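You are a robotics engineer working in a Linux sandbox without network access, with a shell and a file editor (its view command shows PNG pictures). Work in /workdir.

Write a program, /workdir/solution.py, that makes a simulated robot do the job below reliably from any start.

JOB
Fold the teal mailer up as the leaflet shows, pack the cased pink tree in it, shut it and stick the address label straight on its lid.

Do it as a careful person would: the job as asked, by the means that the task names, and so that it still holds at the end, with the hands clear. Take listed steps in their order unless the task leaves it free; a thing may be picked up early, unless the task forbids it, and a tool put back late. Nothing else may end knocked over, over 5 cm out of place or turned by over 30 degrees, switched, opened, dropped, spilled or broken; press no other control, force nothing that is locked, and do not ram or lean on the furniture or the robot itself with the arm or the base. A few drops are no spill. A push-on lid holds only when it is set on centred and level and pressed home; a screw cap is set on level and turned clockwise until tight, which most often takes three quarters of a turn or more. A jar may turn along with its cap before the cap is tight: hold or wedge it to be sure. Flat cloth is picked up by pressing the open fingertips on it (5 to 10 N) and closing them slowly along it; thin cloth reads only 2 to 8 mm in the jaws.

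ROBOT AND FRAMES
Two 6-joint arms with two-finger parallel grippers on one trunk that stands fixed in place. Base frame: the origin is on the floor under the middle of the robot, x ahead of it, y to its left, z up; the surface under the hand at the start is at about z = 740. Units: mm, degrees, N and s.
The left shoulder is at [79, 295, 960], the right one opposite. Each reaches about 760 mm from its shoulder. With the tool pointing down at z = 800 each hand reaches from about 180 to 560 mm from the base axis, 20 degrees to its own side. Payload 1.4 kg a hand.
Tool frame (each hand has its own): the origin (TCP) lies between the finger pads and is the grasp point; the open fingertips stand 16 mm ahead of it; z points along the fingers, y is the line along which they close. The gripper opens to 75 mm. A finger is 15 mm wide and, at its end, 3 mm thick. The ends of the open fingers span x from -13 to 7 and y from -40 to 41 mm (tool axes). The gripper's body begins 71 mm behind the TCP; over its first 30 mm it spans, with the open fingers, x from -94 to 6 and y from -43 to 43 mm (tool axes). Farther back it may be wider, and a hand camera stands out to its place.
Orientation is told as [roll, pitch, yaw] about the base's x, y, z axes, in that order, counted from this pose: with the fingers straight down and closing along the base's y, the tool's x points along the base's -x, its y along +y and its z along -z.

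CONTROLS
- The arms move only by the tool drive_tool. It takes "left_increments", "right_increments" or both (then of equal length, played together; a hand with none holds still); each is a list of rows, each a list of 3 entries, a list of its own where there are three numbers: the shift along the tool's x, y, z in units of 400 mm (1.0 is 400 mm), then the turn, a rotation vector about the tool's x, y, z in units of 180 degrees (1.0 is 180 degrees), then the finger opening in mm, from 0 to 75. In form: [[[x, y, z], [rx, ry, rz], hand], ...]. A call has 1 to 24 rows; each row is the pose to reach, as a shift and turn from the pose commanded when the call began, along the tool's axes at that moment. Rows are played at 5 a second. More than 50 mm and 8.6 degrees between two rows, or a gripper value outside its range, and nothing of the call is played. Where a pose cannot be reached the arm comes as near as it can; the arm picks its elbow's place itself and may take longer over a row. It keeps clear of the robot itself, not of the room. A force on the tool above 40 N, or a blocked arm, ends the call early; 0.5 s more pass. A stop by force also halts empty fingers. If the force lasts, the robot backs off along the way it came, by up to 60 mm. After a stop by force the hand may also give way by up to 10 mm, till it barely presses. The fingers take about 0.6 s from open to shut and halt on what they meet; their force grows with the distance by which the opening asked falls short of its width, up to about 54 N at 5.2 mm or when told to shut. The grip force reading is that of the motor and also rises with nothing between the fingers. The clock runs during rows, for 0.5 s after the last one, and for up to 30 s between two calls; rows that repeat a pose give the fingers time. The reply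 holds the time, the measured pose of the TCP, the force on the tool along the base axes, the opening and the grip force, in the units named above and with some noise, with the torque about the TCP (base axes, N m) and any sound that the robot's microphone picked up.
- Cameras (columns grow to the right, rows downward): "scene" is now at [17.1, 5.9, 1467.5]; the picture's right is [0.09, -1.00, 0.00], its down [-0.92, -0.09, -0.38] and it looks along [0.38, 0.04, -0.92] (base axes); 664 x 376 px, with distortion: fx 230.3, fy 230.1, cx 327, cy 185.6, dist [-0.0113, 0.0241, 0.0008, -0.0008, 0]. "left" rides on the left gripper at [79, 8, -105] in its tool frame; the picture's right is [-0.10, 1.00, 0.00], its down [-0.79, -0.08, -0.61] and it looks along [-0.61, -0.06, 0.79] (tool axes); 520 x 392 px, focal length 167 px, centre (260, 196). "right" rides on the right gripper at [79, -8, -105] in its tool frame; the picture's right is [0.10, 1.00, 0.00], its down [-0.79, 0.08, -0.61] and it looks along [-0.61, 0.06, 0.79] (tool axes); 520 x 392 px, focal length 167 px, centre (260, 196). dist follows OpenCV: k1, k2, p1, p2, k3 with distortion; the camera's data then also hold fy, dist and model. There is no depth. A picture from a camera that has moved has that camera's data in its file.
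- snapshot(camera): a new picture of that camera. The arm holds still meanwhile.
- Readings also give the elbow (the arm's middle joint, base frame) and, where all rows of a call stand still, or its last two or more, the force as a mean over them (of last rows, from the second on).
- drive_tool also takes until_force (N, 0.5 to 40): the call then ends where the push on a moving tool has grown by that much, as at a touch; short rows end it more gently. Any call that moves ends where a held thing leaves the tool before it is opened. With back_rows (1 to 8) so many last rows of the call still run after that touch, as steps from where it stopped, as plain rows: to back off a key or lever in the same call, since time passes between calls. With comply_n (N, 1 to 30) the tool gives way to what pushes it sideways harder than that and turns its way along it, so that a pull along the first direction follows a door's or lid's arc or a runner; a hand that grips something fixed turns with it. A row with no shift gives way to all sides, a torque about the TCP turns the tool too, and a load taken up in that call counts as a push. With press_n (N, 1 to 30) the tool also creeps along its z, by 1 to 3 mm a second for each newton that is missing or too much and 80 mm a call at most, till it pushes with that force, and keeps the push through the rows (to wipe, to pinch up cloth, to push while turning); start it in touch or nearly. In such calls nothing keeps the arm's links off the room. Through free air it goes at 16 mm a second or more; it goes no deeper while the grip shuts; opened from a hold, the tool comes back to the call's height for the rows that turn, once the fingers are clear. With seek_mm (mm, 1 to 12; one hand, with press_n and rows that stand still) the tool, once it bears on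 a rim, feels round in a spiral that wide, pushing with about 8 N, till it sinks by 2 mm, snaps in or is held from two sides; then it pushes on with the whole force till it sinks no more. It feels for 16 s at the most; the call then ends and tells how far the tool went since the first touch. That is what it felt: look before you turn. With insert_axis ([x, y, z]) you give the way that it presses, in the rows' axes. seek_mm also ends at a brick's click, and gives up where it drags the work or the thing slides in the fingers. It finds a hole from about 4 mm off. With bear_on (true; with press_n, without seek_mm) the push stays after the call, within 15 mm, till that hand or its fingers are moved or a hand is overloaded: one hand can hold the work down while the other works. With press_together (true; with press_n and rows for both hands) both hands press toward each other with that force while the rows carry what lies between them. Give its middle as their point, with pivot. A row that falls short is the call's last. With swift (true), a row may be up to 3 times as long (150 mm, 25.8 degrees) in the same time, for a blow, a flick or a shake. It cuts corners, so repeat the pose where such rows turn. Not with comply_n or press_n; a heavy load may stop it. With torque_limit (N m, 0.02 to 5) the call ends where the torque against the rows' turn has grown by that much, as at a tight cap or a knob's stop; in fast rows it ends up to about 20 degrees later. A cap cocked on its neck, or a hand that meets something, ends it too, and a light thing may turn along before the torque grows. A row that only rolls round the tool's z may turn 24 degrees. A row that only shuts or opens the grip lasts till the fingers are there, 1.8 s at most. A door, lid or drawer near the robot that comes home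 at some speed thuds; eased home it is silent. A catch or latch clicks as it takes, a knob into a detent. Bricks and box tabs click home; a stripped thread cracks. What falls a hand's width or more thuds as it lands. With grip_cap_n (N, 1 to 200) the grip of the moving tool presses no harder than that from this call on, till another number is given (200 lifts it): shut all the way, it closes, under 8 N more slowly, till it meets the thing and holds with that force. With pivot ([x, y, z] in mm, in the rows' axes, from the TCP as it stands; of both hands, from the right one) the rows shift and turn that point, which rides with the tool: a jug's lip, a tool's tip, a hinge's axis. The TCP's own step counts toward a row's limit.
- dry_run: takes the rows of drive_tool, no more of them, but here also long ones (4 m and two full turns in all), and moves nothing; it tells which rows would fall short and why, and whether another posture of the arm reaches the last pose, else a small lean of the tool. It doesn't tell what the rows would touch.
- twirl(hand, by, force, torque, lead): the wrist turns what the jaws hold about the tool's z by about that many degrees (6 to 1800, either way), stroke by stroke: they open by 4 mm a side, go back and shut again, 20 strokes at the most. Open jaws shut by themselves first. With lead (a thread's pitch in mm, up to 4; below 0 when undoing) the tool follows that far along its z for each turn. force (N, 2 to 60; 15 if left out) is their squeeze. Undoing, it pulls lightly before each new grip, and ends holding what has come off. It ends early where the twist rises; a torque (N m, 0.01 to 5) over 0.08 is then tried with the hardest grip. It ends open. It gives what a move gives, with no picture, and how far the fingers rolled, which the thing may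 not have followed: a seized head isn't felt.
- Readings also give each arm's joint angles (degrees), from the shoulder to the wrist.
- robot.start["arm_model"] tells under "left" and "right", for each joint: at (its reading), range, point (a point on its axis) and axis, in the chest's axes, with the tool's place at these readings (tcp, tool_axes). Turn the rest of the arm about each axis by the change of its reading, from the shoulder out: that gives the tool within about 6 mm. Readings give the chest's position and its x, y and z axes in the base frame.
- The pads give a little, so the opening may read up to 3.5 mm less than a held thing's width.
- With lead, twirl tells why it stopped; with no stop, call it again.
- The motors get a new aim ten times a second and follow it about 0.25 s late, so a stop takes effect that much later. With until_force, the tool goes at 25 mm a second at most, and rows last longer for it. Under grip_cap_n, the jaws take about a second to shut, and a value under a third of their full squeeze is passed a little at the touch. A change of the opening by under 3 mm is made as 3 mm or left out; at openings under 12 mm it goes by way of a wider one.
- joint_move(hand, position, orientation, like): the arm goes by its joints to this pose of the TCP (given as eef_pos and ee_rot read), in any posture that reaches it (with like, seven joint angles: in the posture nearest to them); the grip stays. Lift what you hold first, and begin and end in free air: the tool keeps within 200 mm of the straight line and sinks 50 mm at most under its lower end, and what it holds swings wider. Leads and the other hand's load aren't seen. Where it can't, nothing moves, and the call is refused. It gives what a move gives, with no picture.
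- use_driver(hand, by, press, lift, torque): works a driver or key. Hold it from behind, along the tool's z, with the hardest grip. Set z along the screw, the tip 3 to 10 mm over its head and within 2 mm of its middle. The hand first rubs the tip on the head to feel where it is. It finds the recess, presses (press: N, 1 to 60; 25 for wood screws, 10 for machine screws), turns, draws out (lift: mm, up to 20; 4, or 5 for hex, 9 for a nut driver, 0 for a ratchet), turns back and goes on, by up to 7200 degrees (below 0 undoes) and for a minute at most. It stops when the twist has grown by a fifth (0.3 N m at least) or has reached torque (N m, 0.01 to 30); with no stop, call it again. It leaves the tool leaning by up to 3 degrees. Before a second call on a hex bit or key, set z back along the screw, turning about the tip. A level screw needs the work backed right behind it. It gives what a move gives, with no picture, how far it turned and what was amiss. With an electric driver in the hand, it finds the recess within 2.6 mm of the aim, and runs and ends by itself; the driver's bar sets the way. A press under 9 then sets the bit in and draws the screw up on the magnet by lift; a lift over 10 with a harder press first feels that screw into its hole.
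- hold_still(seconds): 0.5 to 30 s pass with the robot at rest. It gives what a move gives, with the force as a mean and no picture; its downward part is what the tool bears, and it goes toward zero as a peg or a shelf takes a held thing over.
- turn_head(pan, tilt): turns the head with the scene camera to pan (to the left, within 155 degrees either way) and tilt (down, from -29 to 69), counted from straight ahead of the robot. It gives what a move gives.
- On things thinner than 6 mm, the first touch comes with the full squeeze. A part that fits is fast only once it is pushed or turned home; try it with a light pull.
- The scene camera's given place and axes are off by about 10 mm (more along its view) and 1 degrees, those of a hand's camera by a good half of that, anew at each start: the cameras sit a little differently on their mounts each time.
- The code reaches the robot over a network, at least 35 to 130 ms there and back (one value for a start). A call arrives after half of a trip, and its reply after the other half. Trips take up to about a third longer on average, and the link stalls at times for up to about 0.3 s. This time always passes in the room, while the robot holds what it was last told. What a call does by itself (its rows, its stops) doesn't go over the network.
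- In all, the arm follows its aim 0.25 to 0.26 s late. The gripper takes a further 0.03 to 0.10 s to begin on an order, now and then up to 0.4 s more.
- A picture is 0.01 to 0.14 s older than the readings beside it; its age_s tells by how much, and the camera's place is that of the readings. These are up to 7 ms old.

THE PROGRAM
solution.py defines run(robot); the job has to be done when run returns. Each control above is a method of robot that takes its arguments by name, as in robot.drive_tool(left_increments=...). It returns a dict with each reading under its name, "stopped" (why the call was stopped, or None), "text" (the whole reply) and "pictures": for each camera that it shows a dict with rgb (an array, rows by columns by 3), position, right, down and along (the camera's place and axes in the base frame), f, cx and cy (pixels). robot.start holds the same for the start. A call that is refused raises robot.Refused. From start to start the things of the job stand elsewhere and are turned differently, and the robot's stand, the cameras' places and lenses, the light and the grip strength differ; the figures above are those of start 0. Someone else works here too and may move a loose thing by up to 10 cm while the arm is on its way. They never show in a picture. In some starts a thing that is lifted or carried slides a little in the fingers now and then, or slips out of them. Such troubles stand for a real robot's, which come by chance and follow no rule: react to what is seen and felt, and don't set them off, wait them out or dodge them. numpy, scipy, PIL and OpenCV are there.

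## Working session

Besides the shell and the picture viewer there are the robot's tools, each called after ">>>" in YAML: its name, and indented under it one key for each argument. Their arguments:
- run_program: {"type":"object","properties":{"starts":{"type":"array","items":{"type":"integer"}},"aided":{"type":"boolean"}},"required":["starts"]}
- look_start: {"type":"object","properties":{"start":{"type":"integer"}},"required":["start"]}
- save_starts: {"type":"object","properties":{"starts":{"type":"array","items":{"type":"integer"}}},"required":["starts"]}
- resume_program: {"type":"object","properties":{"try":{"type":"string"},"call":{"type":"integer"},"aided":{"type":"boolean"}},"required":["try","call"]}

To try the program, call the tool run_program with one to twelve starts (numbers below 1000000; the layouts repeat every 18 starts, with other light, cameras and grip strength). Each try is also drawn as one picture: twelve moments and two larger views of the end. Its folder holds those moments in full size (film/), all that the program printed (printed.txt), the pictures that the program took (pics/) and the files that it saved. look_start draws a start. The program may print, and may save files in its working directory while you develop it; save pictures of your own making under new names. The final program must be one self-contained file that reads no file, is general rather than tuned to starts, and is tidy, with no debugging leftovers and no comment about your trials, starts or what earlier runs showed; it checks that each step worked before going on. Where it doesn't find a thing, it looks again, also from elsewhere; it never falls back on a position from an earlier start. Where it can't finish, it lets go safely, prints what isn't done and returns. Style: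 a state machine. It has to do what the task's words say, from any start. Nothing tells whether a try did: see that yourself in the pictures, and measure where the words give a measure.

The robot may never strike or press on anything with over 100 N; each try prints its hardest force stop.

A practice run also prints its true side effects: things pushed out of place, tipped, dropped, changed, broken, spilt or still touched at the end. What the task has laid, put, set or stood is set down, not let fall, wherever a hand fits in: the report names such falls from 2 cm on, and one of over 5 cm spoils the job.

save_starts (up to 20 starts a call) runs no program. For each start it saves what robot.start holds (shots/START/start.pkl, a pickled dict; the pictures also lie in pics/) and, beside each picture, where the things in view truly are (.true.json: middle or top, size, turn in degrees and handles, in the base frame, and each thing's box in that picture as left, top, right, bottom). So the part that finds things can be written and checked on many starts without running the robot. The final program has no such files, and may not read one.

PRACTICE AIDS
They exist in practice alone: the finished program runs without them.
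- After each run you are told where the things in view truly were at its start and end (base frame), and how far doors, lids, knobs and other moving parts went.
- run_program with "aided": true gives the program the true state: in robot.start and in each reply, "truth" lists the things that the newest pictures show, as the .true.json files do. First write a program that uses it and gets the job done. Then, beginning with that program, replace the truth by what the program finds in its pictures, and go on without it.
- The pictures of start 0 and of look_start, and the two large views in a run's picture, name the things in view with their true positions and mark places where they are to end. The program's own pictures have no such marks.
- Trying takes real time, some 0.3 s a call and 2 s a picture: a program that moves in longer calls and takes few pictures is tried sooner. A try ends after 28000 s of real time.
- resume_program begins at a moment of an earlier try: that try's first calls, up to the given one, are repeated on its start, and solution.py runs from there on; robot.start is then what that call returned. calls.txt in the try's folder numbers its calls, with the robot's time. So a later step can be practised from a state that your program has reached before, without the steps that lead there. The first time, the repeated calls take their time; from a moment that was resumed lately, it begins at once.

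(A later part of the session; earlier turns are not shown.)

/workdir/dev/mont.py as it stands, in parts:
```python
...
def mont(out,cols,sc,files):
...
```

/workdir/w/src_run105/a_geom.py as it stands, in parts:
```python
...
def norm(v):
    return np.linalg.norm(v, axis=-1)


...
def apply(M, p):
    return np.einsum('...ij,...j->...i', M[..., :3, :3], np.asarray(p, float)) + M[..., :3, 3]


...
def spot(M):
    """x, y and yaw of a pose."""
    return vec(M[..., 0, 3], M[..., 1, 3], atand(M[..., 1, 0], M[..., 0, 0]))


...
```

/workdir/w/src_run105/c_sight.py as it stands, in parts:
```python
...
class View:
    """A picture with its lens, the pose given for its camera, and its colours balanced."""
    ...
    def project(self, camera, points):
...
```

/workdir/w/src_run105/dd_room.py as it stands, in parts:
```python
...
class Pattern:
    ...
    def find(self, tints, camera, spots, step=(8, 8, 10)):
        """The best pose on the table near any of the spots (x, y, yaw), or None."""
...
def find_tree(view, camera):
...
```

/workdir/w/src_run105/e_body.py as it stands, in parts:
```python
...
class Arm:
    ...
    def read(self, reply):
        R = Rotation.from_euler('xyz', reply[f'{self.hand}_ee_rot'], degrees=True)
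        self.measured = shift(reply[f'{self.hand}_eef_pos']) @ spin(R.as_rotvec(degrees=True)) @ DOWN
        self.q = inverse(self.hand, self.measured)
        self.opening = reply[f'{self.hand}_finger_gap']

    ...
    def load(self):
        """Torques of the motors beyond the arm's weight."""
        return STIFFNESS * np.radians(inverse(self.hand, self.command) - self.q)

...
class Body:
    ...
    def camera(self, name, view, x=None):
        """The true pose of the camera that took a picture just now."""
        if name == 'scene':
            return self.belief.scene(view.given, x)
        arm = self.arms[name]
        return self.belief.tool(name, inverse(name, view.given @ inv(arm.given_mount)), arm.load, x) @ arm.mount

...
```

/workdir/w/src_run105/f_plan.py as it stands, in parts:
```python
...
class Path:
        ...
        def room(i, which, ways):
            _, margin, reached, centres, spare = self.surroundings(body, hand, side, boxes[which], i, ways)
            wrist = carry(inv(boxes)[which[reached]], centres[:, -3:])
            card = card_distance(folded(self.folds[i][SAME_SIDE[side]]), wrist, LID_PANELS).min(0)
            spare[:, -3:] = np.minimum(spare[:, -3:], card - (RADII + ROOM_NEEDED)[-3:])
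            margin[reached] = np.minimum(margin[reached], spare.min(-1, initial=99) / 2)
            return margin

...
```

```bash
cd /workdir; for s in 5 3 0; do echo == $s; awk '$1>=45 && $1<=100' runs/105_start$s/log.txt | grep -v 'LOOK' | cut -c1-150 | head -32; done; head -12 runs/105_start5/printed.txt | cut -c1-200
```

```text
== 5
48 l [133.7 201.5 71.3] err [1.2 -0.5 0.4] rot [-0 -0 -0] F [2 -1 -0] gap 75>75.0 0N travel<move_case
49 l [133.0 202.0 70.9] err [0.5 -0.1 0.0] rot [0 -0 0] F [2 -1 0] gap 75>75.0 0N settle<move_case
51 l [144.7 302.7 71.8] err [-0.4 0.3 0.9] rot [0 -0 0] F [6 1 -0] gap 75>75.0 0N travel<move_case
52 l [145.9 302.1 70.7] err [0.9 -0.3 -0.2] rot [-0 -0 -0] F [6 1 -0] gap 75>75.0 0N settle<move_case
53 l [144.7 303.2 70.8] err [-0.4 0.8 -0.1] rot [0 0 0] F [-0 0 -1] gap 75>75.0 0N settle<move_case
54 l [145.9 300.7 70.7] err [0.9 -1.7 -0.2] rot [-0 -0 -0] F [-1 1 -0] gap 75>75.0 0N settle<move_case
55 l [144.0 303.3 69.1] err [-1.0 0.9 -1.8] rot [0 0 -0] F [1 0 1] gap 75>75.0 0N settle<move_case
57 l [136.9 308.5 68.8] err [-0.7 -0.0 -2.0] rot [0 0 0] F [-2 0 1] gap 75>75.0 0N travel<move_case
58 l [137.8 308.9 71.4] err [0.2 0.4 0.5] rot [0 -0 -0] F [-1 0 2] gap 75>75.0 0N settle<move_case
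59 l [135.8 308.6 70.7] err [-1.8 0.1 -0.2] rot [-0 0 -0] F [3 0 1] gap 75>75.0 0N settle<move_case
60 l [138.2 308.4 72.9] err [0.6 -0.2 2.0] rot [-0 -0 0] F [3 0 -0] gap 75>75.0 0N settle<move_case
61 l [138.7 308.8 73.3] err [1.1 0.2 2.4] rot [0 -0 0] F [3 0 -1] gap 75>75.0 0N settle<move_case
63 l [168.8 332.4 17.7] err [-0.0 0.2 3.1] rot [0 -0 0] F [7 2 -2] gap 75>75.0 0N move_case<clear_table
64 l [171.2 332.9 18.2] err [2.4 0.7 3.6] rot [0 -0 -0] F [-1 0 -1] gap 0>60.4 14N move_case<clear_table
65 l [172.5 332.9 21.8] err [1.4 0.1 3.6] rot [0 -1 -0] F [5 1 -1] gap 0>58.7 14N back_off<recover
66 l [171.4 333.3 21.1] err [0.2 0.4 2.9] rot [0 -0 -0] F [4 1 -1] gap 75>75.0 0N back_off<recover
67 l [151.2 315.0 53.5] err [-0.4 0.9 -0.7] rot [-0 0 -0] F [-2 -1 1] gap 75>75.0 0N back_off<recover
68 l [-156.1 386.5 260.1] err [-0.5 0.1 0.1] rot [-0 0 0] F [-2 -2 -2] gap 75>75.0 0N travel<park
72 l [135.6 302.7 68.6] err [-2.2 -0.6 -2.3] rot [-0 1 -0] F [0 -1 -1] gap 75>75.0 0N travel<move_case
73 l [139.5 302.5 70.5] err [1.6 -0.8 -0.4] rot [0 -0 -0] F [-0 -0 0] gap 75>75.0 0N settle<move_case
74 l [138.9 303.4 70.3] err [1.0 0.1 -0.6] rot [0 -0 0] F [-1 -0 1] gap 75>75.0 0N settle<move_case
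75 l [137.6 303.9 70.3] err [-0.3 0.7 -0.6] rot [0 0 0] F [-1 -0 2] gap 75>75.0 0N settle<move_case
76 l [136.9 304.0 70.0] err [-1.0 0.7 -0.9] rot [-0 0 0] F [-2 -1 2] gap 75>75.0 0N settle<move_case
78 l [169.9 334.6 17.2] err [1.4 0.3 2.5] rot [0 -0 0] F [3 1 -1] gap 75>75.0 0N move_case<clear_table
79 l [170.8 334.9 16.2] err [2.3 0.7 1.5] rot [0 -0 -0] F [1 0 -1] gap 0>61.4 14N move_case<clear_table
80 l [172.9 335.7 19.7] err [2.1 0.8 3.5] rot [0 -0 -0] F [-0 0 -1] gap 0>59.2 16N back_off<recover
81 l [172.9 335.7 19.6] err [2.1 0.8 3.4] rot [0 -0 -0] F [-0 0 -1] gap 75>75.0 0N back_off<recover
82 l [150.7 316.6 50.4] err [-0.1 -0.1 -1.7] rot [-0 0 -0] F [-5 -1 1] gap 75>75.0 0N back_off<recover
83 l [-156.3 387.6 259.7] err [0.4 1.4 -0.3] rot [0 0 0] F [-2 -1 -1] gap 75>75.0 0N travel<park
87 l [154.1 294.5 64.7] err [1.9 -0.3 0.9] rot [-0 -0 0] F [-10 1 -2] gap 75>75.0 0N travel<move_case
88 l [151.5 295.1 61.0] err [-0.7 0.4 -2.8] rot [0 0 0] F [-15 1 -1] gap 75>75.0 0N settle<move_case
89 l [151.5 294.7 62.5] err [-0.6 -0.1 -1.3] rot [0 0 -0] F [-12 1 -0] gap 75>75.0 0N settle<move_case
== 3
48 l [148.7 267.8 70.7] err [-1.8 0.1 -0.2] rot [0 0 0] F [3 0 -1] gap 75>75.0 0N travel<move_case
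49 l [149.2 267.1 68.7] err [-1.3 -0.7 -2.2] rot [0 0 -0] F [5 1 -0] gap 75>75.0 0N settle<move_case
50 l [151.4 267.0 70.7] err [0.9 -0.8 -0.2] rot [-0 0 -0] F [2 0 0] gap 75>75.0 0N settle<move_case
51 l [151.4 267.5 71.0] err [1.0 -0.3 0.1] rot [-0 0 -0] F [-2 -1 0] gap 75>75.0 0N settle<move_case
52 l [150.9 268.0 72.1] err [0.4 0.2 1.2] rot [0 -0 -0] F [-1 -1 0] gap 75>75.0 0N settle<move_case
54 l [193.8 252.2 17.4] err [-1.2 1.3 2.7] rot [-0 -0 0] F [6 -0 -3] gap 75>75.0 0N move_case<clear_table
55 l [199.4 251.4 18.7] err [4.4 0.5 4.0] rot [-0 -1 0] F [-2 -1 -2] gap 0>60.7 15N move_case<clear_table
56 l [202.8 250.2 22.0] err [3.5 -1.1 3.3] rot [-0 -1 -0] F [-0 0 -1] gap 0>58.9 14N back_off<recover
57 l [202.7 250.5 21.8] err [3.4 -0.8 3.1] rot [-0 -1 -0] F [-0 0 -0] gap 75>74.8 0N back_off<recover
58 l [175.4 262.8 52.9] err [0.5 -0.4 -1.6] rot [-0 -0 0] F [-2 0 2] gap 75>74.8 0N back_off<recover
59 l [-30.5 371.6 262.1] err [0.2 -0.2 2.1] rot [0 -0 -0] F [-1 -0 -1] gap 75>74.8 0N travel<park
63 l [157.1 268.4 71.1] err [-0.3 -1.1 0.2] rot [0 0 -0] F [-0 0 -2] gap 75>74.8 0N travel<move_case
64 l [156.9 268.8 69.5] err [-0.6 -0.6 -1.4] rot [-0 0 -0] F [-2 0 -1] gap 75>74.8 0N settle<move_case
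65 l [158.4 268.6 69.5] err [1.0 -0.8 -1.4] rot [0 -0 -0] F [-2 1 1] gap 75>74.8 0N settle<move_case
66 l [156.0 270.2 70.7] err [-1.5 0.7 -0.2] rot [-0 -0 -0] F [0 1 1] gap 75>74.8 0N settle<move_case
67 l [158.8 270.8 73.5] err [1.3 1.4 2.5] rot [0 -0 0] F [-1 -1 -1] gap 75>74.8 0N settle<move_case
69 l [-29.8 371.4 259.4] err [1.0 -0.7 -0.7] rot [0 -0 -0] F [-0 2 2] gap 75>74.8 0N travel<park
73 l [190.3 271.2 77.8] err [0.5 1.3 0.7] rot [-0 -0 0] F [2 0 -0] gap 75>74.8 0N travel<move_case
74 l [190.8 268.9 77.4] err [1.0 -1.1 0.2] rot [-0 -0 0] F [0 -0 -1] gap 75>74.8 0N settle<move_case
75 l [189.0 269.3 76.1] err [-0.8 -0.7 -1.0] rot [-0 0 0] F [2 1 -0] gap 75>74.8 0N settle<move_case
76 l [189.5 269.6 77.3] err [-0.3 -0.4 0.1] rot [-0 0 -0] F [1 1 -0] gap 75>74.8 0N settle<move_case
78 l [197.5 248.7 11.7] err [-0.5 -1.0 0.4] rot [-0 0 -0] F [-3 -1 -1] gap 75>74.8 0N move_case<clear_table
79 l [197.1 248.9 9.4] err [-0.8 -0.8 -1.9] rot [0 0 0] F [3 1 -0] gap 0>51.8 15N move_case<clear_table
80 l [195.5 248.8 25.7] err [-2.4 -0.8 -5.6] rot [-0 1 0] F [2 1 3] gap 0>51.8 15N move_case<clear_table
82 l [246.9 437.8 25.3] err [-1.5 -1.6 -6.0] rot [-1 0 -0] F [15 3 1] gap 0>51.8 15N travel<set_down
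83 l [246.0 437.8 12.5] err [-2.4 -1.5 -6.8] rot [-1 1 -0] F [-3 -1 1] gap 0>51.8 15N settle<set_down
84 l [248.9 440.0 18.6] err [0.5 0.7 -0.8] rot [-0 0 0] F [-32 -7 0] gap 0>51.8 15N settle<set_down
85 l [246.2 439.2 15.9] err [-2.3 -0.1 -3.4] rot [-0 0 0] F [-25 -6 2] gap 0>51.8 15N settle<set_down
86 l [249.1 439.3 20.0] err [0.7 -0.1 0.6] rot [0 -0 -0] F [-11 -3 2] gap 0>51.8 15N settle<set_down
87 l [248.5 439.1 19.8] err [0.1 -0.2 0.5] rot [-0 -0 0] F [-11 -3 1] gap 0>51.8 15N settle<set_down
88 l [245.6 436.3 7.9] err [-2.8 -3.1 -3.4] rot [-1 1 0] F [-4 -1 -2] gap 0>51.8 15N set_down<move_case
89 l [245.4 435.9 8.1] err [-0.1 -0.3 0.2] rot [-0 0 -0] F [-13 -3 -1] gap 0>51.8 15N set_down<move_case
== 0
48 l [132.2 222.7 65.6] err [0.4 1.3 0.3] rot [0 0 -0] F [-3 -1 -3] gap 75>75.0 0N travel<move_case
49 l [130.9 220.8 64.3] err [-0.9 -0.6 -1.0] rot [-0 0 -0] F [-3 -1 -1] gap 75>75.0 0N settle<move_case
50 l [130.6 221.7 65.2] err [-1.2 0.3 -0.2] rot [-0 0 -0] F [-2 -2 0] gap 75>75.0 0N settle<move_case
51 l [132.6 222.3 66.8] err [0.8 0.8 1.5] rot [-0 -0 1] F [3 -1 -1] gap 75>75.0 0N settle<move_case
52 l [131.7 219.7 65.3] err [-0.1 -1.7 -0.0] rot [0 -0 -0] F [5 2 -2] gap 75>75.0 0N settle<move_case
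54 l [170.5 257.7 258.1] err [1.6 -0.2 -1.9] rot [-0 -0 -0] F [2 -0 5] gap 75>75.0 0N travel<park
58 l [170.6 258.1 259.4] err [1.4 -0.5 -1.0] rot [-0 -0 -0] F [3 -0 4] gap 0>0.0 40N travel<approach
59 l [180.0 50.1 18.3] err [-0.1 1.8 -1.0] rot [0 0 -0] F [-1 -1 -1] gap 0>0.0 40N travel<approach
61 l [180.1 50.5 18.4] err [0.0 2.1 -0.9] rot [0 0 0] F [-1 -1 -1] gap 0>0.0 39N settle<approach
62 l [180.1 48.9 7.6] err [0.1 0.5 0.2] rot [0 0 -0] F [-1 1 -2] gap 0>0.0 39N hold<drag
63 l [180.4 48.9 6.8] err [0.3 0.5 -0.4] rot [-0 -0 -0] F [-0 -2 -8] gap 0>0.0 40N bear<hold
64 r [-258.6 -462.9 254.4] err [0.1 0.9 -0.0] rot [0 0 0] F [-1 -1 0] gap 0>0.0 42N travel<approach
65 r [4.8 -114.7 23.0] err [0.1 -2.2 3.7] rot [0 0 0] F [-1 3 -4] gap 0>0.0 42N travel<approach
67 r [8.8 -113.6 23.7] err [4.1 -1.1 4.4] rot [1 -0 0] F [-4 2 -3] gap 0>0.0 41N settle<approach
68 r [3.7 -111.8 19.7] err [-1.0 0.8 0.4] rot [0 -0 0] F [-1 2 -3] gap 0>0.0 41N settle<approach
69 r [3.0 -111.3 10.6] err [-1.8 1.3 3.3] rot [0 0 0] F [2 2 -4] gap 0>0.0 42N hold<drag
70 r [1.7 -113.1 7.5] err [-3.1 -0.5 0.3] rot [-1 1 -0] F [-0 2 -10] gap 0>0.0 41N bear<hold
71 l [204.4 0.9 6.6] err [-2.8 2.0 -0.7] rot [1 0 -0] F [3 -3 -9] gap 0>0.0 40N drag<advance
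71 r [17.1 -147.8 7.5] err [2.7 -7.4 0.1] rot [-1 0 -1] F [-3 -1 -9] gap 0>0.0 41N drag<advance
73 l [208.7 6.5 6.3] err [-4.4 3.5 -0.9] rot [1 1 -0] F [6 -5 -9] gap 0>0.0 39N drag<advance
73 r [17.6 -138.3 7.6] err [6.8 -12.5 0.4] rot [-2 -0 -2] F [-3 -0 -8] gap 0>0.0 41N drag<advance
75 l [180.6 38.2 6.5] err [-1.8 1.8 -0.8] rot [1 0 -0] F [-4 4 -7] gap 0>0.0 39N drag<advance
75 r [-11.4 -109.3 7.9] err [1.1 -5.2 0.8] rot [-1 -0 -0] F [-4 5 -7] gap 0>0.0 42N drag<advance
77 l [183.1 36.8 19.7] err [0.8 -0.7 -1.7] rot [0 -0 0] F [-3 3 3] gap 0>0.0 40N let_go<drag
78 r [-3.0 -116.7 27.0] err [2.4 -0.7 4.4] rot [0 0 -0] F [-5 0 -2] gap 0>0.0 41N let_go<drag
79 l [67.0 313.9 260.3] err [-0.3 0.0 0.3] rot [0 0 0] F [-2 1 -0] gap 0>0.0 40N travel<park
80 r [-208.9 -482.6 264.0] err [2.5 -3.9 4.0] rot [-0 -0 -0] F [-8 11 -11] gap 0>0.0 41N travel<park
84 l [-6.0 181.3 41.2] err [-1.9 2.5 0.1] rot [-0 0 -0] F [3 -4 -2] gap 0>0.0 40N travel<approach
85 l [-7.0 182.3 39.9] err [-3.0 3.6 -1.2] rot [0 0 -0] F [2 -4 -1] gap 65>64.7 0N travel<approach
87 l [-10.9 151.7 42.2] err [-0.9 1.8 -0.1] rot [0 0 0] F [-1 -1 0] gap 65>64.7 0N settle<approach
88 l [-10.9 150.5 7.4] err [-0.9 0.6 -0.9] rot [0 0 0] F [1 -1 -1] gap 65>64.7 0N settle<pinch
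89 l [-10.2 150.0 7.8] err [-0.2 0.1 -0.5] rot [0 0 -0] F [-0 1 -0] gap 65>64.7 0N settle<pinch
0-16 [0] find where the cameras sit: True |  | box 355 7 -18 est 0 0 0 22s
16-47 [1] survey the table: True |  | box 355 7 -18 est 352 5 -18 58s
47-64 [2] make room: TROUBLE |  | box 355 7 -18 est 352 5 -18 23s
make room: the fingers have missed the case
71-79 [2] make room: TROUBLE |  | box 355 7 -18 est 352 4 -18 14s
make room: the fingers have missed the case
  case to [651. 355.  15.] [693.0, 361.0, 760.0]
86-129 [2] make room: True |  | box 355 7 -18 est 353 4 -18 59s
  use ll 2 [[0, -1, -2], [0, -1, 47]] at [353.   4. -18.] 0s
129-155 [3] lift the left edge: True | Linner 25/24 | box 354 3 -18 est 352 1 -18 71s
  use rr 2 [[0, -1, 2], [0, -1, -47]] at [352.   1. -18.] 0s
  STOP 174 stopped in row 3 (right hand): the held thing left the tool; the commanded pose is now the measured one
```

```bash
cd /workdir; awk '$1>=86 && $1<=129' runs/105_start5/log.txt | cut -c1-150; ls runs/105_start5/pics | head -40; sed -n 84,112p runs/105_start5/calls.txt | cut -c1-120
```

```text
86 LOOK scene left right 0.89 1302 0.7s  box 353 4 -18
87 l [154.1 294.5 64.7] err [1.9 -0.3 0.9] rot [-0 -0 0] F [-10 1 -2] gap 75>75.0 0N travel<move_case
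88 l [151.5 295.1 61.0] err [-0.7 0.4 -2.8] rot [0 0 0] F [-15 1 -1] gap 75>75.0 0N settle<move_case
89 l [151.5 294.7 62.5] err [-0.6 -0.1 -1.3] rot [0 0 -0] F [-12 1 -0] gap 75>75.0 0N settle<move_case
90 l [151.3 295.1 63.1] err [-0.8 0.3 -0.7] rot [0 0 -0] F [-5 -0 1] gap 75>75.0 0N settle<move_case
91 l [152.6 295.0 64.6] err [0.4 0.2 0.8] rot [0 -0 -0] F [-2 -1 1] gap 75>75.0 0N settle<move_case
93 l [153.5 279.1 65.1] err [0.9 -0.2 1.3] rot [-0 -0 -0] F [3 -1 -0] gap 75>75.0 0N travel<move_case
94 l [150.4 279.3 59.7] err [-2.2 -0.0 -4.1] rot [-0 0 -0] F [14 -2 2] gap 75>75.0 0N settle<move_case
95 l [154.1 279.1 67.4] err [1.5 -0.2 3.6] rot [0 -0 0] F [-15 2 -3] gap 75>75.0 0N settle<move_case
96 l [150.9 280.3 60.0] err [-1.7 1.0 -3.8] rot [0 0 0] F [-1 -0 0] gap 75>75.0 0N settle<move_case
97 l [155.2 279.6 69.5] err [2.5 0.3 5.7] rot [0 -1 -0] F [-12 1 -2] gap 75>75.0 0N settle<move_case
99 l [145.1 311.7 63.5] err [-0.8 0.2 -0.3] rot [0 0 -0] F [2 0 -1] gap 75>75.0 0N travel<move_case
100 l [145.4 311.2 62.0] err [-0.4 -0.4 -1.8] rot [-0 -0 -0] F [8 0 1] gap 75>75.0 0N settle<move_case
101 l [145.2 311.8 62.9] err [-0.7 0.2 -0.9] rot [-0 0 -0] F [11 -0 1] gap 75>75.0 0N settle<move_case
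102 l [146.3 311.1 64.8] err [0.5 -0.4 1.0] rot [-0 -0 -0] F [9 -0 1] gap 75>75.0 0N settle<move_case
103 l [146.6 311.6 65.0] err [0.8 0.0 1.2] rot [-0 -0 -0] F [5 -0 -0] gap 75>75.0 0N settle<move_case
105 l [151.6 295.6 64.4] err [-0.6 0.1 0.6] rot [-0 -0 -0] F [19 -2 2] gap 75>75.0 0N travel<move_case
107 l [160.8 301.7 64.8] err [-0.5 -0.5 1.1] rot [-0 -0 -0] F [19 -1 2] gap 75>75.0 0N travel<move_case
108 l [161.7 301.6 63.1] err [0.3 -0.6 -0.7] rot [0 0 0] F [6 0 -0] gap 75>75.0 0N settle<move_case
109 l [160.9 303.1 60.7] err [-0.5 0.9 -3.1] rot [0 0 0] F [-2 0 0] gap 75>75.0 0N settle<move_case
110 l [158.9 301.3 60.5] err [-2.4 -0.9 -3.2] rot [0 0 -0] F [8 -0 2] gap 75>75.0 0N settle<move_case
111 l [162.8 303.2 67.0] err [1.4 1.1 3.2] rot [0 -0 0] F [12 -1 2] gap 75>75.0 0N settle<move_case
113 l [164.4 326.5 14.5] err [9.4 1.0 4.3] rot [0 -2 0] F [0 -0 -0] gap 75>75.0 0N move_case<clear_table
114 l [157.7 326.1 10.4] err [2.6 0.5 0.2] rot [-0 -0 -0] F [-0 -0 -0] gap 0>53.4 16N move_case<clear_table
115 l [151.3 325.2 24.6] err [-3.7 -0.4 -5.5] rot [-0 1 -0] F [6 -0 2] gap 0>53.4 16N move_case<clear_table
116 l [178.8 426.1 23.7] err [-5.4 -2.2 -6.4] rot [-1 1 0] F [-5 -1 -0] gap 0>53.4 16N travel<set_down
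117 l [178.9 426.7 12.3] err [-5.3 -1.7 -5.8] rot [-1 1 0] F [-1 -0 -0] gap 0>53.4 16N settle<set_down
118 l [182.0 427.6 14.1] err [-2.3 -0.7 -4.0] rot [-0 1 -0] F [-2 -1 1] gap 0>53.4 16N settle<set_down
119 l [185.5 428.1 16.5] err [1.2 -0.2 -1.7] rot [0 -0 -0] F [-4 -2 2] gap 0>53.4 16N settle<set_down
120 l [183.1 428.7 17.3] err [-1.2 0.3 -0.8] rot [-0 0 0] F [-4 -1 2] gap 0>53.4 16N settle<set_down
121 l [182.7 428.3 17.5] err [-1.6 -0.0 -0.7] rot [-0 0 -0] F [-1 -1 1] gap 0>53.4 16N settle<set_down
122 l [181.7 426.3 9.4] err [-2.5 -2.1 -0.7] rot [-0 1 -0] F [-1 -0 -3] gap 0>52.9 15N set_down<move_case
123 l [181.1 426.3 10.2] err [-0.6 0.1 0.8] rot [0 0 0] F [-1 -0 -0] gap 0>52.9 15N set_down<move_case
124 l [181.6 425.1 9.6] err [-0.2 -1.1 0.2] rot [0 0 -0] F [-1 -0 -0] gap 63>62.7 0N set_down<move_case
125 l [184.2 427.4 82.6] err [-0.1 -0.9 -2.5] rot [-0 0 0] F [-3 -1 1] gap 63>62.7 0N set_down<move_case
126 l [-156.5 386.3 258.8] err [0.5 0.1 -1.2] rot [-0 -0 0] F [-0 -0 1] gap 63>62.7 0N travel<park
129 LOOK scene left right 0.90 1350 0.7s  box 353 4 -18
000_left.json
000_left.png
000_right.json
000_right.png
000_scene.json
000_scene.png
003_left.json
003_left.png
006_left.json
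006_left.png
008_left.json
008_left.png
013_right.json
013_right.png
015_right.json
015_right.png
018_right.json
018_right.png
020_scene.json
020_scene.png
023_left.json
023_left.png
025_left.json
025_left.png
028_left.json
028_left.png
030_left.json
030_left.png
033_left.json
033_left.png
035_left.json
035_left.png
039_right.json
039_right.png
042_right.json
042_right.png
044_right.json
044_right.png
047_right.json
047_right.png
84 131.2 s snapshot
85 131.4 s snapshot
86 131.6 s snapshot
87 137.1 s drive_tool
88 138.1 s drive_tool
89 139.2 s drive_tool
90 140.2 s drive_tool
91 141.3 s drive_tool
92 141.4 s snapshot
93 143.1 s drive_tool
94 144.2 s drive_tool
95 145.4 s drive_tool
96 146.4 s drive_tool
97 147.5 s drive_tool
98 147.6 s snapshot
99 150.1 s drive_tool
100 151.1 s drive_tool
101 152.2 s drive_tool
102 153.2 s drive_tool
103 154.2 s drive_tool
104 154.4 s snapshot
105 156.2 s drive_tool
106 156.3 s snapshot
107 157.6 s drive_tool
108 158.6 s drive_tool
109 159.7 s drive_tool
110 160.7 s drive_tool
111 161.8 s drive_tool
112 161.9 s snapshot
```

```bash
cd /workdir; cat dev/h.py; cat dev/mk.py dev/mall.sh dev/t59.py
```

```text
"development harness: logging, checkpoints, truth"
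import sys,pickle,os,time,glob,copy; sys.path[:0]=['/workdir/src','/workdir/dev']
from e_body import *
import e_body
np.set_printoptions(precision=1,suppress=True,linewidth=220)
class Logged:
    def __init__(s,robot,n=0): s.r=robot; s.n=n; s.start=robot.start; s.Refused=robot.Refused; s.truth={}; s.last=robot.start; s.note(robot.start); s.t0=time.time(); s.fresh=[]
    def note(s,r):
        s.fresh=[t['name'] for t in r.get('truth',[])]+(s.fresh if r.get('pictures') and s.__dict__.get('seen') else []); s.seen=bool(r.get('pictures'))
        for t in r.get('truth',[]): s.truth[t['name']]=t
    def __getattr__(s,k):
        f=getattr(s.r,k)
        def g(**a):
            s.n+=1; r=f(**a); s.note(r)
            if 'time_s' in r: s.last=r
            for l in r['text'].split('\n'):
                if any(w in l for w in('reach','sound','heard','click','thud')): print('  !!',s.n,l[:200])
            if r.get('stopped'): print('  STOP',s.n,r['stopped'])
            return r
        return g
def short(n): return n.replace('teal mailer ','').replace('left ','L').replace('right ','R').replace(' wall','').replace('wall ','').replace(' flap','').replace('lid wing','wing').replace('front ear','fear').replace('back ear','bear')
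def tr(b,tag=''):
    R=b.robot; T=R.truth; B=b.belief
    est={short(p.name):a for p,a in zip(PANELS,B.folds)}
    tru={short(n):(t['now'],n in R.fresh) for n,t in T.items() if 'now' in t}
    if ONLY: print(R.n,tag,'|',*[f"{n} {tru[n][0]:.0f}" for n in ONLY if n in tru],*([] if not (m:=T.get('teal mailer')) else [f"box {m['centre'][0]:.0f} {m['centre'][1]:.0f} {wrap(m['yaw']+90):.0f} t{m['tilt']}"])); return
    s=' '.join(f"{n} {tru[n][0]:.0f}/{a:.0f}" if tru.get(n,(0,0))[1] else f"{n} ?/{a:.0f}" for n,a in est.items() if max(abs(tru[n][0]) if tru.get(n,(0,0))[1] else 0,abs(a))>2.5)
    m=T.get('teal mailer') if 'teal mailer' in R.fresh else None
    print(R.n,tag,'|',s,'|',(f"box {m['centre']} {wrap(m['yaw']+90):.0f} tilt {m['tilt']}" if m else ''),'est',spot(B.box))
def tip(b,h,tag='',at=TIP):
    M=inv(b.belief.box)@b.tool(h); A=inv(b.belief.box)@b.aim(h); r=b.robot.last
    print(b.robot.n,tag,h[0],'tip',apply(M,at),'err',apply(M,at)-apply(A,at),'F',np.array(r.get(h+'_mean force',r[h+'_ft_force'])),'gap',r[h+'_finger_gap'],r[h+'_grasp_force'])
def draw(fit,z=2):
    ims=[]; k=0
    for r in fit.rims:
        im=cv2.resize(r.view.rgb[...,::-1].clip(0,255).astype(np.uint8),None,fx=z,fy=z,interpolation=cv2.INTER_CUBIC)
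        for u,g,l in zip(r.pixels,fit.agrees[k:],r.is_line): cv2.circle(im,tuple(int(v) for v in (u+.5)*z),1 if z>1 else 0,((255,255,255) if l else (0,255,255)) if g else (255,0,255) if l else (0,0,255),-1)
        k+=len(r.panel); ims.append(np.pad(im,((0,392*z-len(im)),(0,0),(0,0))))
    return np.hstack(ims)
_look=Body.look
def look(s,*cameras,guesses=(),views=None):
    R=s.robot
    if not isinstance(R,Logged): return _look(s,*cameras,guesses=guesses,views=views)
    if getattr(R.r,'mock',0) is True: return NoFit()
    views=views or {c:s.snapshot(c) for c in cameras}
    room=s.room; s.robot=s.room=None; pickle.dump((s,None,views,R.truth,R.fresh,list(guesses)),open(f'fit{R.n:03d}.pkl','wb')); s.robot=R; s.room=room
    t=time.process_time(); f=_look(s,guesses=guesses,views=views)
    cv2.imwrite(f'fit{R.n:03d}.jpg',draw(f))
    with open('log.txt','a') as o: print(R.n,'LOOK',*views,f'{f.share:.2f}',f.agrees.sum(),f'{time.process_time()-t:.1f}s',errs(s.belief,R.truth,R.fresh),file=o)
    if f.share<.6: print('   fit',R.n,*views,f'{f.share:.2f}',f.agrees.sum())
    return f
def errs(B,T,fresh,least=3):
    tru={short(n):t['now'] for n,t in T.items() if 'now' in t and n in fresh}
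    return ' '.join(f"{n} {'?' if t is None else round(t)}/{a:.0f}" for p,a in zip(PANELS,B.folds) for n in [short(p.name)] for t in [tru.get(n)] if max(abs(a),abs(t or 0))>least)+' box '+' '.join(f'{v:.0f}' for v in spot(B.box))
VERB=[1]
Body.look=look
def mark(b,tag=''):
    if getattr(b.robot.r,'mock',0) is True: return
    R=b.robot; b.robot=None; pickle.dump(b,open(f'ck{R.n}.pkl','wb')); b.robot=R; print('## mark',R.n,tag,f"t={R.last.get('time_s',0):.0f} real={time.time()-R.t0:.0f}")
def load(robot,run,n):
    f=glob.glob(f'/workdir/runs/{run}/ck{n}.pkl')+glob.glob(f'/workdir/runs/{run}/fit{n:03d}.pkl'); b=pickle.load(open(f[0],'rb'))
    if isinstance(b,tuple): b=b[0]
    b.robot=Logged(robot,n); return b
Arm.contact=TIP
class Refused(Exception): pass
class Mock:
    "perfectly tracking robot without pictures"
    Refused=Refused; mock=True; case=False
    def __init__(s): s.start=pickle.load(open('/workdir/shots/8/start.pkl','rb')); s.t=0; s.rows=[]; s.b=None; s.cmd={h:Arm(h,s.start).command for h in SIDE}; s.gap={h:75 for h in SIDE}
    def reply(s):
        r={'time_s':s.t,'stopped':None,'text':''}
        for h in SIDE:
            M=s.cmd[h]
            if s.b and norm(s.b.arms[h].force)>0: M=forward(h,s.b.arms[h].goal)
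            r.update({h+'_eef_pos':M[:3,3],h+'_ee_rot':Rotation.from_matrix((M@DOWN)[:3,:3]).as_euler('xyz',degrees=True),h+'_finger_gap':max(s.gap[h],50 if s.case else 2.2),h+'_ft_force':[0,0,0],h+'_grasp_force':0})
        return r
    def hold_still(s,seconds): s.t+=seconds; return s.reply()
    def turn_head(s,**k): return s.reply()
    def snapshot(s,camera):
        p=dict(s.start['pictures'][camera])
        if camera in SIDE:
            C=s.cmd[camera]@Arm(camera,s.start).given_mount; p.update(position=C[:3,3],right=C[:3,0],down=C[:3,1],along=C[:3,2])
        return {'pictures':{camera:p},'text':''}
    def drive_tool(s,**k):
        if 'grip_cap_n' in k: s.case=k['grip_cap_n'] in (18,14)
        for h in SIDE:
            R=k.get(h+'_increments')
            if not R: continue
            assert len(R)<=24
            M=np.array([s.cmd[h]@shift(np.array(r[0])*400)@spin(np.array(r[1])*180) for r in R]); q=inverse(h,M)
            c,rad=arm_balls(h,q,np.array([r[2] for r in R])); d=((c@PLATE[:,:3].T+PLATE[:,3]).max(-1)-rad).min()
            if s.b:
                cl=s.b.clearance(h,s.b.arms[h].goal,R[-1][2])
                if cl[1:3].min()<-2 or cl[4]<-8: print('  MOCK clear',h,cl)
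            if joint_margin(q).min()<1.5 or d<3: print('  MOCK limit',h,joint_margin(q).min().round(1),'plate',d.round(1),q[joint_margin(q).argmin()])
            s.cmd[h]=M[-1]; s.gap[h]=R[-1][2]
        s.t+=.2*len(R or k.get('left_increments'))+.5; return s.reply()
class NoFit:
    share=1.;good=True;agrees=np.ones(99,bool);rims=None;change=np.zeros(23);gain=np.zeros((59,23));prior=spread=np.eye(23)
    def support(s,n): return 50,50
_load=load
def load(robot,run,n):
    b=_load(robot,run,n)
    if getattr(robot,'mock',0) is True: robot.b=b; robot.cmd={h:b.arms[h].command for h in SIDE}
    return b
def sol(mod): open('/workdir/solution.py','w').write(f"import sys; sys.path.insert(0,'/workdir/dev')\nfrom {mod} import run\n")
def upgrade(b,cls): b.__class__=cls; return b
def snap(b,tag=''): b.snapshot('scene'); tr(b,tag)
ONLY=[]

_vi=View.__init__
def vi(s,p): _vi(s,p); s.pic=p
View.__init__=vi
View.__getstate__=lambda s:{'pic':s.pic} if hasattr(s,'pic') else s.__dict__
View.__setstate__=lambda s,d:vi(s,d['pic']) if len(d)==1 else s.__dict__.update(d)
"python3 mk.py RUN N INDEX [stop]: the job on the mock robot from a checkpoint"
from job import *
a=sys.argv; os.makedirs('/tmp/mock',exist_ok=True); os.chdir('/tmp/mock')
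resume(Mock(),a[1],int(a[2]),int(a[3]) if len(a)>3 else None,a[4] if len(a)>4 else None)
#!/bin/bash
export OMP_NUM_THREADS=1 OPENBLAS_NUM_THREADS=1
# the job on the mock robot for the calibrated layouts
cd /workdir/dev
for L in "$@"; do R=104_start$L; [ -d ../runs/$R ] || R=049_start$L
 nice -n 19 python3 mk.py $R $(ls ../runs/$R/ck*.pkl | grep -o 'ck[0-9]*' | tr -d ck | sort -n | tail -1) 2 > ../w/m$L.txt 2>&1; done
from job import *
import sys
def staged(L,n,index,box=(400,20,0)):
  b=ready(Mock(),f'049_start{L}',n,2); b.clear_table()
  f=b.belief.folds
  for s in STATES[:index]:
    if isinstance(s,Fold): f=creased(f,**s.outcome())
  for p,a in zip(PANELS,f): b.belief.expect_fold(p.name,a,1) if a else 0
  b.belief.expect_box(on_table(*box),1,1); b.index=index
  return b
if __name__=='__main__':
 for L,n in {0:42,3:40,12:38,15:36}.items():
  b=staged(L,n,18); o=STATES[18].options(b.belief.folds)[0]
  free,cost,_=b.routes(); sp=np.flatnonzero((free>8)&(cost<5e3)&(abs(SPOTS[:,2])<=60))
  W=o.path.leeway(b,'right','right',BOXES[sp]); H=o.holds[0].leeway(b,'left','left',BOXES[sp])
  k=(W>1)&(H>1); print(L,spot(b.room.feeder),len(sp),'worker',(W>1).sum(),'holder',(H>1).sum(),'both',k.sum(),'ways',(o.path.slack[0]>=0).sum(),o.path.slack.max())
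  for i in sp[k][np.argsort(-np.minimum(W,H)[k])][:40:4]:
    p=Plan(b,'right','right',o.path,BOXES[i],NOBODY); c=b.cast([o],BOXES[i],-30); print('   ',SPOTS[i],W[sp==i],H[sp==i],round(p.slack,1),c and round(c.holder.slack,1))
```

```bash
cd /workdir; ls runs/105_start5/pics | grep png | sed -n 22,48p | tr '\n' ' '; cat dev/mont.py
```

```text
052_right.png 054_scene.png 055_left.png 056_right.png 057_scene.png 061_left.png 068_left.png 075_left.png 084_scene.png 085_left.png 086_right.png 093_left.png 102_scene.png 103_left.png 104_right.png 111_left.png 118_left.png 125_left.png 127_left.png 134_left.png 151_scene.png 152_left.png 153_right.png 156_left.png 178_left.png 180_scene.png 181_left.png import sys,cv2,numpy as np,glob,os
# usage: mont.py out cols scale files...
def mont(out,cols,sc,files):
    ims=[]
    for f in files:
        im=cv2.imread(f) if isinstance(f,str) else f
        im=cv2.resize(im,None,fx=sc,fy=sc,interpolation=cv2.INTER_CUBIC if sc>1 else cv2.INTER_AREA)
        if isinstance(f,str): cv2.putText(im,os.path.basename(f)[:-4],(3,14),0,0.5,(0,255,255),1)
        ims.append(im)
    H=max(i.shape[0] for i in ims);W=max(i.shape[1] for i in ims)
    rows=(len(ims)+cols-1)//cols
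    o=np.zeros((rows*H,cols*W,3),np.uint8)
    for k,i in enumerate(ims): o[k//cols*H:k//cols*H+i.shape[0],k%cols*W:k%cols*W+i.shape[1]]=i
    cv2.imwrite(out,o)
if __name__=='__main__': mont(sys.argv[1],int(sys.argv[2]),float(sys.argv[3]),sys.argv[4:])
```

```bash
cd /workdir; P=runs/105_start5/pics; python3 dev/mont.py w/a.png 3 1 $P/061_left.png $P/068_left.png $P/093_left.png $P/111_left.png $P/118_left.png $P/134_left.png
```

```text
(no output)
```

View /workdir/w/a.png

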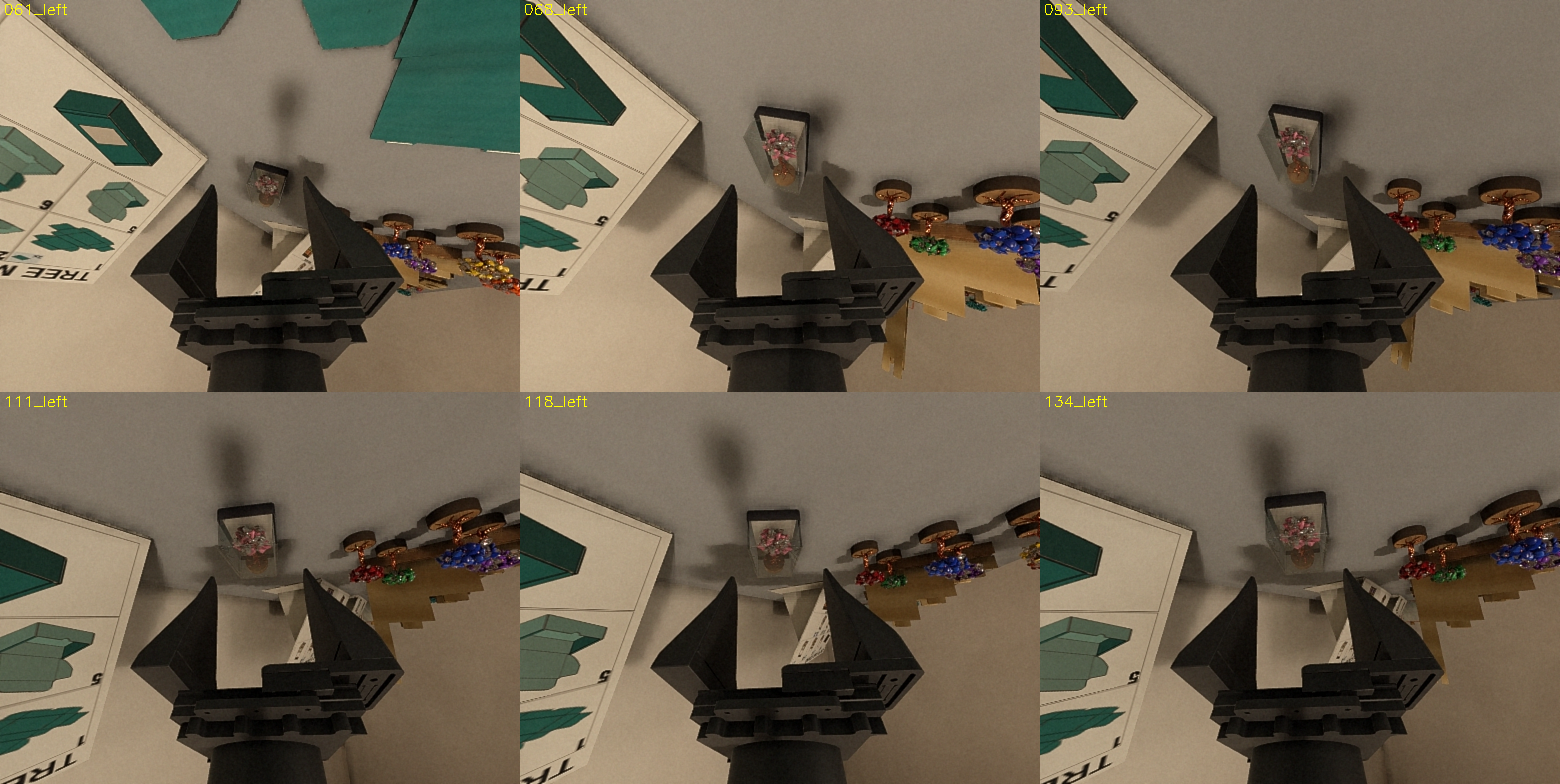

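```bash
cd /workdir; cat > dev/t60.py <<'E'
from job import *
import json
from PIL import Image
def pic(f):
    d=json.load(open(f[:-4]+'.json')); d=d.get('camera',d) if isinstance(d.get('camera'),dict) else d; d['rgb']=np.array(Image.open(f).convert('RGB')); return View(d)
if __name__=='__main__':
  print(open('/workdir/runs/105_start5/pics/111_left.json').read()[:600])
  print(open('/workdir/runs/105_start5/calls.txt').read()[-300:])
E
cd dev; python3 t60.py; sed -n 1,75p ../src/c_sight.py
```

```text
{"position": [506.2, 125.7, 849.0], "right": [-0.7897, 0.6109, 0.056], "down": [0.1696, 0.1297, 0.9769], "along": [0.5896, 0.781, -0.2061], "f": 167.2, "cx": 260.0, "cy": 196.0, "age_s": 0.043}
ive_tool
297 520.6 s drive_tool
298 522.6 s drive_tool
299 526.2 s hold_still
300 527.7 s drive_tool
301 528.9 s drive_tool
302 532.3 s drive_tool
303 532.5 s snapshot
304 537.1 s drive_tool
305 538.8 s drive_tool
306 542.6 s drive_tool
307 542.8 s snapshot
308 543.0 s snapshot
309 543.2 s snapshot

from scipy.linalg import block_diag
from scipy.optimize import least_squares
from b_mailer import *

# ---------------------------------------------------------------------------
# Pictures
# ---------------------------------------------------------------------------


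class View:
    """A picture with its lens, the pose given for its camera, and its colours balanced."""

    def __init__(self, picture):
        self.given = shift(picture['position'])
        self.given[:3, :3] = np.c_[picture['right'], picture['down'], picture['along']]
        self.focal = np.array([picture['f'], picture.get('fy', picture['f'])])
        self.centre = np.array([picture['cx'], picture['cy']])
        self.lens = picture.get('dist', (0, 0, 0, 0, 0))
        rgb = np.asarray(picture['rgb'], np.float32)
        self.size = np.array(rgb.shape[1::-1])
        top, spread = rgb.max(2), np.ptp(rgb, axis=2)
        grey = rgb[(spread < 0.3 * top) & (top > 70) & (top < 240)]
        if len(grey) > 2000:
            rgb = rgb / np.median(grey / grey.mean(1, keepdims=True), 0)
        self.rgb, self.light = rgb, rgb.mean(2)
        self.teal = rgb[..., 1:].mean(2) - rgb[..., 0]

    def project(self, camera, points):
        p = apply(inv(camera), points)
        x, y = np.moveaxis(p[..., :2] / np.maximum(p[..., 2:], 1e-3), -1, 0)
        k1, k2, p1, p2, k3 = self.lens
        r = np.minimum(x * x + y * y, 4)
        k = 1 + k1 * r + k2 * r * r + k3 * r ** 3
        return self.centre + self.focal * vec(x * k + 2 * p1 * x * y + p2 * (r + 2 * x * x),
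                                              y * k + 2 * p2 * x * y + p1 * (r + 2 * y * y))

    def shows(self, pixels, border=3):
        return ((pixels > border) & (pixels < self.size - 1 - border)).all(-1)

    def across(self, camera, points, tangents, outward):
        """Pixels of points on a rim, and the rim's outward normals in the picture."""
        u = self.project(camera, points)
        t = unit(self.project(camera, points + 0.1 * tangents) - u)
        n = vec(t[:, 1], -t[:, 0])
        scale = 10 * ((self.project(camera, points + 0.1 * outward) - u) * n).sum(1)
        return u, n * np.sign(scale)[:, None], np.maximum(abs(scale), 1e-3)


def sample(image, pixels):
    pixels = np.clip(pixels, -1e4, 1e4).astype(np.float32)
    return cv2.remap(image, pixels[..., 0], pixels[..., 1], cv2.INTER_LINEAR, borderMode=cv2.BORDER_REPLICATE)


def profiles(image, pixels, normals, offsets):
    """The image along each normal, smoothed along the rim."""
    line = pixels[:, None] + normals[:, None] * offsets[:, None]
    side = vec(-normals[:, 1], normals[:, 0])[:, None]
    return sum(sample(image, line + k * side) for k in (-1, 0, 1)) / 3


def fall(profile):
    """How much a profile of half-pixel steps drops at each of them."""
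    drop = np.zeros_like(profile)
    drop[:, 2:-2] = (profile[:, :-4] + profile[:, 1:-3] - profile[:, 3:-1] - profile[:, 4:]) / 2
    return drop


def peak(values, best, offsets):
    rows, best = np.arange(len(best)), best.clip(1, len(offsets) - 2)
    a, b, c = (values[rows, best + k] for k in (-1, 0, 1))
    return offsets[best] + np.clip(0.25 * (a - c) / np.minimum(a - 2 * b + c, -1e-6), -0.5, 0.5)


# ---------------------------------------------------------------------------
# Where a hand's camera sits, from the outline of its fingers
```

```bash
cd /workdir; cat > dev/t61.py <<'E'
from t60 import *
data=[]
for run in sorted(glob.glob('/workdir/runs/10[35]_start*')):
    cks=sorted(int(f.split('ck')[-1][:-4]) for f in glob.glob(run+'/ck*.pkl'))
    b=pickle.load(open(f'{run}/ck{cks[2]}.pkl','rb'))
    for a in b.arms.values(): a.command=a.measured
    for f in sorted(glob.glob(run+'/pics/*_left.png')):
        n=int(os.path.basename(f).split('_')[0])
        if n<50 or 140<n<800: continue
        v=pic(f); C=b.camera('left',v); T=C@inv(b.arms['left'].mount)
        if T[2,3]>900 or T[1,3]<150: continue
        M=find_tree(v,C)
        if M is None or norm(apply(T,(0,0,70))-M[:3,3])>130: continue
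        data.append((f,v,C,M)); print(f[14:],spot(M),spot(b.room.tree))
pickle.dump(data,open('/workdir/w/treeviews.pkl','wb'))
E
cd dev; export OMP_NUM_THREADS=1 OPENBLAS_NUM_THREADS=1; time python3 t61.py
```

```text
103_start0/pics/098_left.png [332.  342.6 156.2] [336.  345.6 152.7]
103_start0/pics/128_left.png [331.7 340.9 153.8] [336.  345.6 152.7]
103_start3/pics/064_left.png [507.8 260.3 -70.8] [501.3 255.6 -70. ]
103_start3/pics/075_left.png [504.  261.2 -70.7] [501.3 255.6 -70. ]
103_start7/pics/058_left.png [367.2 382.6 -71.2] [ 415.6  351.2 -178.7]
103_start7/pics/062_left.png [407.6 345.2 179.5] [ 415.6  351.2 -178.7]
103_start7/pics/069_left.png [367.  387.5 -75.7] [ 415.6  351.2 -178.7]
103_start7/pics/075_left.png [406.  345.6 179.3] [ 415.6  351.2 -178.7]
103_start7/pics/083_left.png [411.6 348.2 179.3] [ 415.6  351.2 -178.7]
103_start7/pics/1113_left.png [ 646.6  440.6 -149. ] [ 415.6  351.2 -178.7]
105_start0/pics/102_left.png [332.  343.2 155.5] [336.  345.2 152.5]
105_start0/pics/127_left.png [332.4 344.2 155.7] [336.  345.2 152.5]
105_start12/pics/060_left.png [ 383.6  398.2 -164.3] [ 385.6  399.  -164.3]
105_start12/pics/824_left.png [597.7 456.6 180. ] [ 385.6  399.  -164.3]
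105_start3/pics/064_left.png [506.4 254.6 -72. ] [500.1 255.7 -69.5]
105_start3/pics/083_left.png [515.8 257.6 -75. ] [500.1 255.7 -69.5]
105_start3/pics/094_left.png [513.  259.  -74.2] [500.1 255.7 -69.5]
105_start5/pics/061_left.png [ 611.8  266.1 -122. ] [ 567.8  177.  -116.7]
105_start5/pics/068_left.png [ 607.   274.2 -122.5] [ 567.8  177.  -116.7]
105_start5/pics/075_left.png [ 605.4  269.4 -120.5] [ 567.8  177.  -116.7]
105_start5/pics/093_left.png [ 607.   271.8 -121.8] [ 567.8  177.  -116.7]
105_start5/pics/111_left.png [ 605.8  270.4 -137. ] [ 567.8  177.  -116.7]
105_start5/pics/118_left.png [ 611.   284.5 -132.5] [ 567.8  177.  -116.7]
105_start5/pics/125_left.png [ 607.   271.8 -122.5] [ 567.8  177.  -116.7]
105_start5/pics/127_left.png [ 617.6  275.8 -121.2] [ 567.8  177.  -116.7]
105_start5/pics/134_left.png [ 595.2  262.  -124.2] [ 567.8  177.  -116.7]
real	0m12.890s
user	0m12.134s
sys	0m0.263s
```

```bash
cd /workdir; cat > dev/t62.py <<'E'
from t60 import *
import mont
data=pickle.load(open('/workdir/w/treeviews.pkl','rb'))
def show(find,sel=None,out='/workdir/w/a.png'):
  ims=[]
  for i,(f,v,C,M0) in enumerate(data):
    if sel and i not in sel: continue
    M=find(v,C); u=v.project(C,apply(M0,(0,0,20))).astype(int); z=2.2
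    x0,y0=np.clip(u-(60,55),0,(400,282)); im=cv2.resize(v.rgb[y0:y0+110,x0:x0+120,::-1].clip(0,255).astype(np.uint8),None,fx=z,fy=z,interpolation=cv2.INTER_CUBIC)
    if M is not None:
      for h in (0,41):
        P=(v.project(C,apply(M,np.array([(50,26,h),(50,-26,h),(-50,-26,h),(-50,26,h)])))-(x0,y0)+.5)*z
        for p in P: cv2.circle(im,tuple(int(a) for a in p),2,(0,255,0) if h==0 else (0,255,255),-1)
    cv2.putText(im,f'{i} {spot(M).round() if M is not None else None}',(2,12),0,.42,(255,255,255),1); ims.append(im)
  mont.mont(out,6,1,ims)
if __name__=='__main__': show(find_tree,[0,2,3,4,5,6,8,9,12,13,14,15,17,18,21,22,24,25])
E
cd dev; export OMP_NUM_THREADS=1 OPENBLAS_NUM_THREADS=1; time python3 t62.py
```

```text
real	0m3.925s
user	0m3.758s
sys	0m0.156s
```

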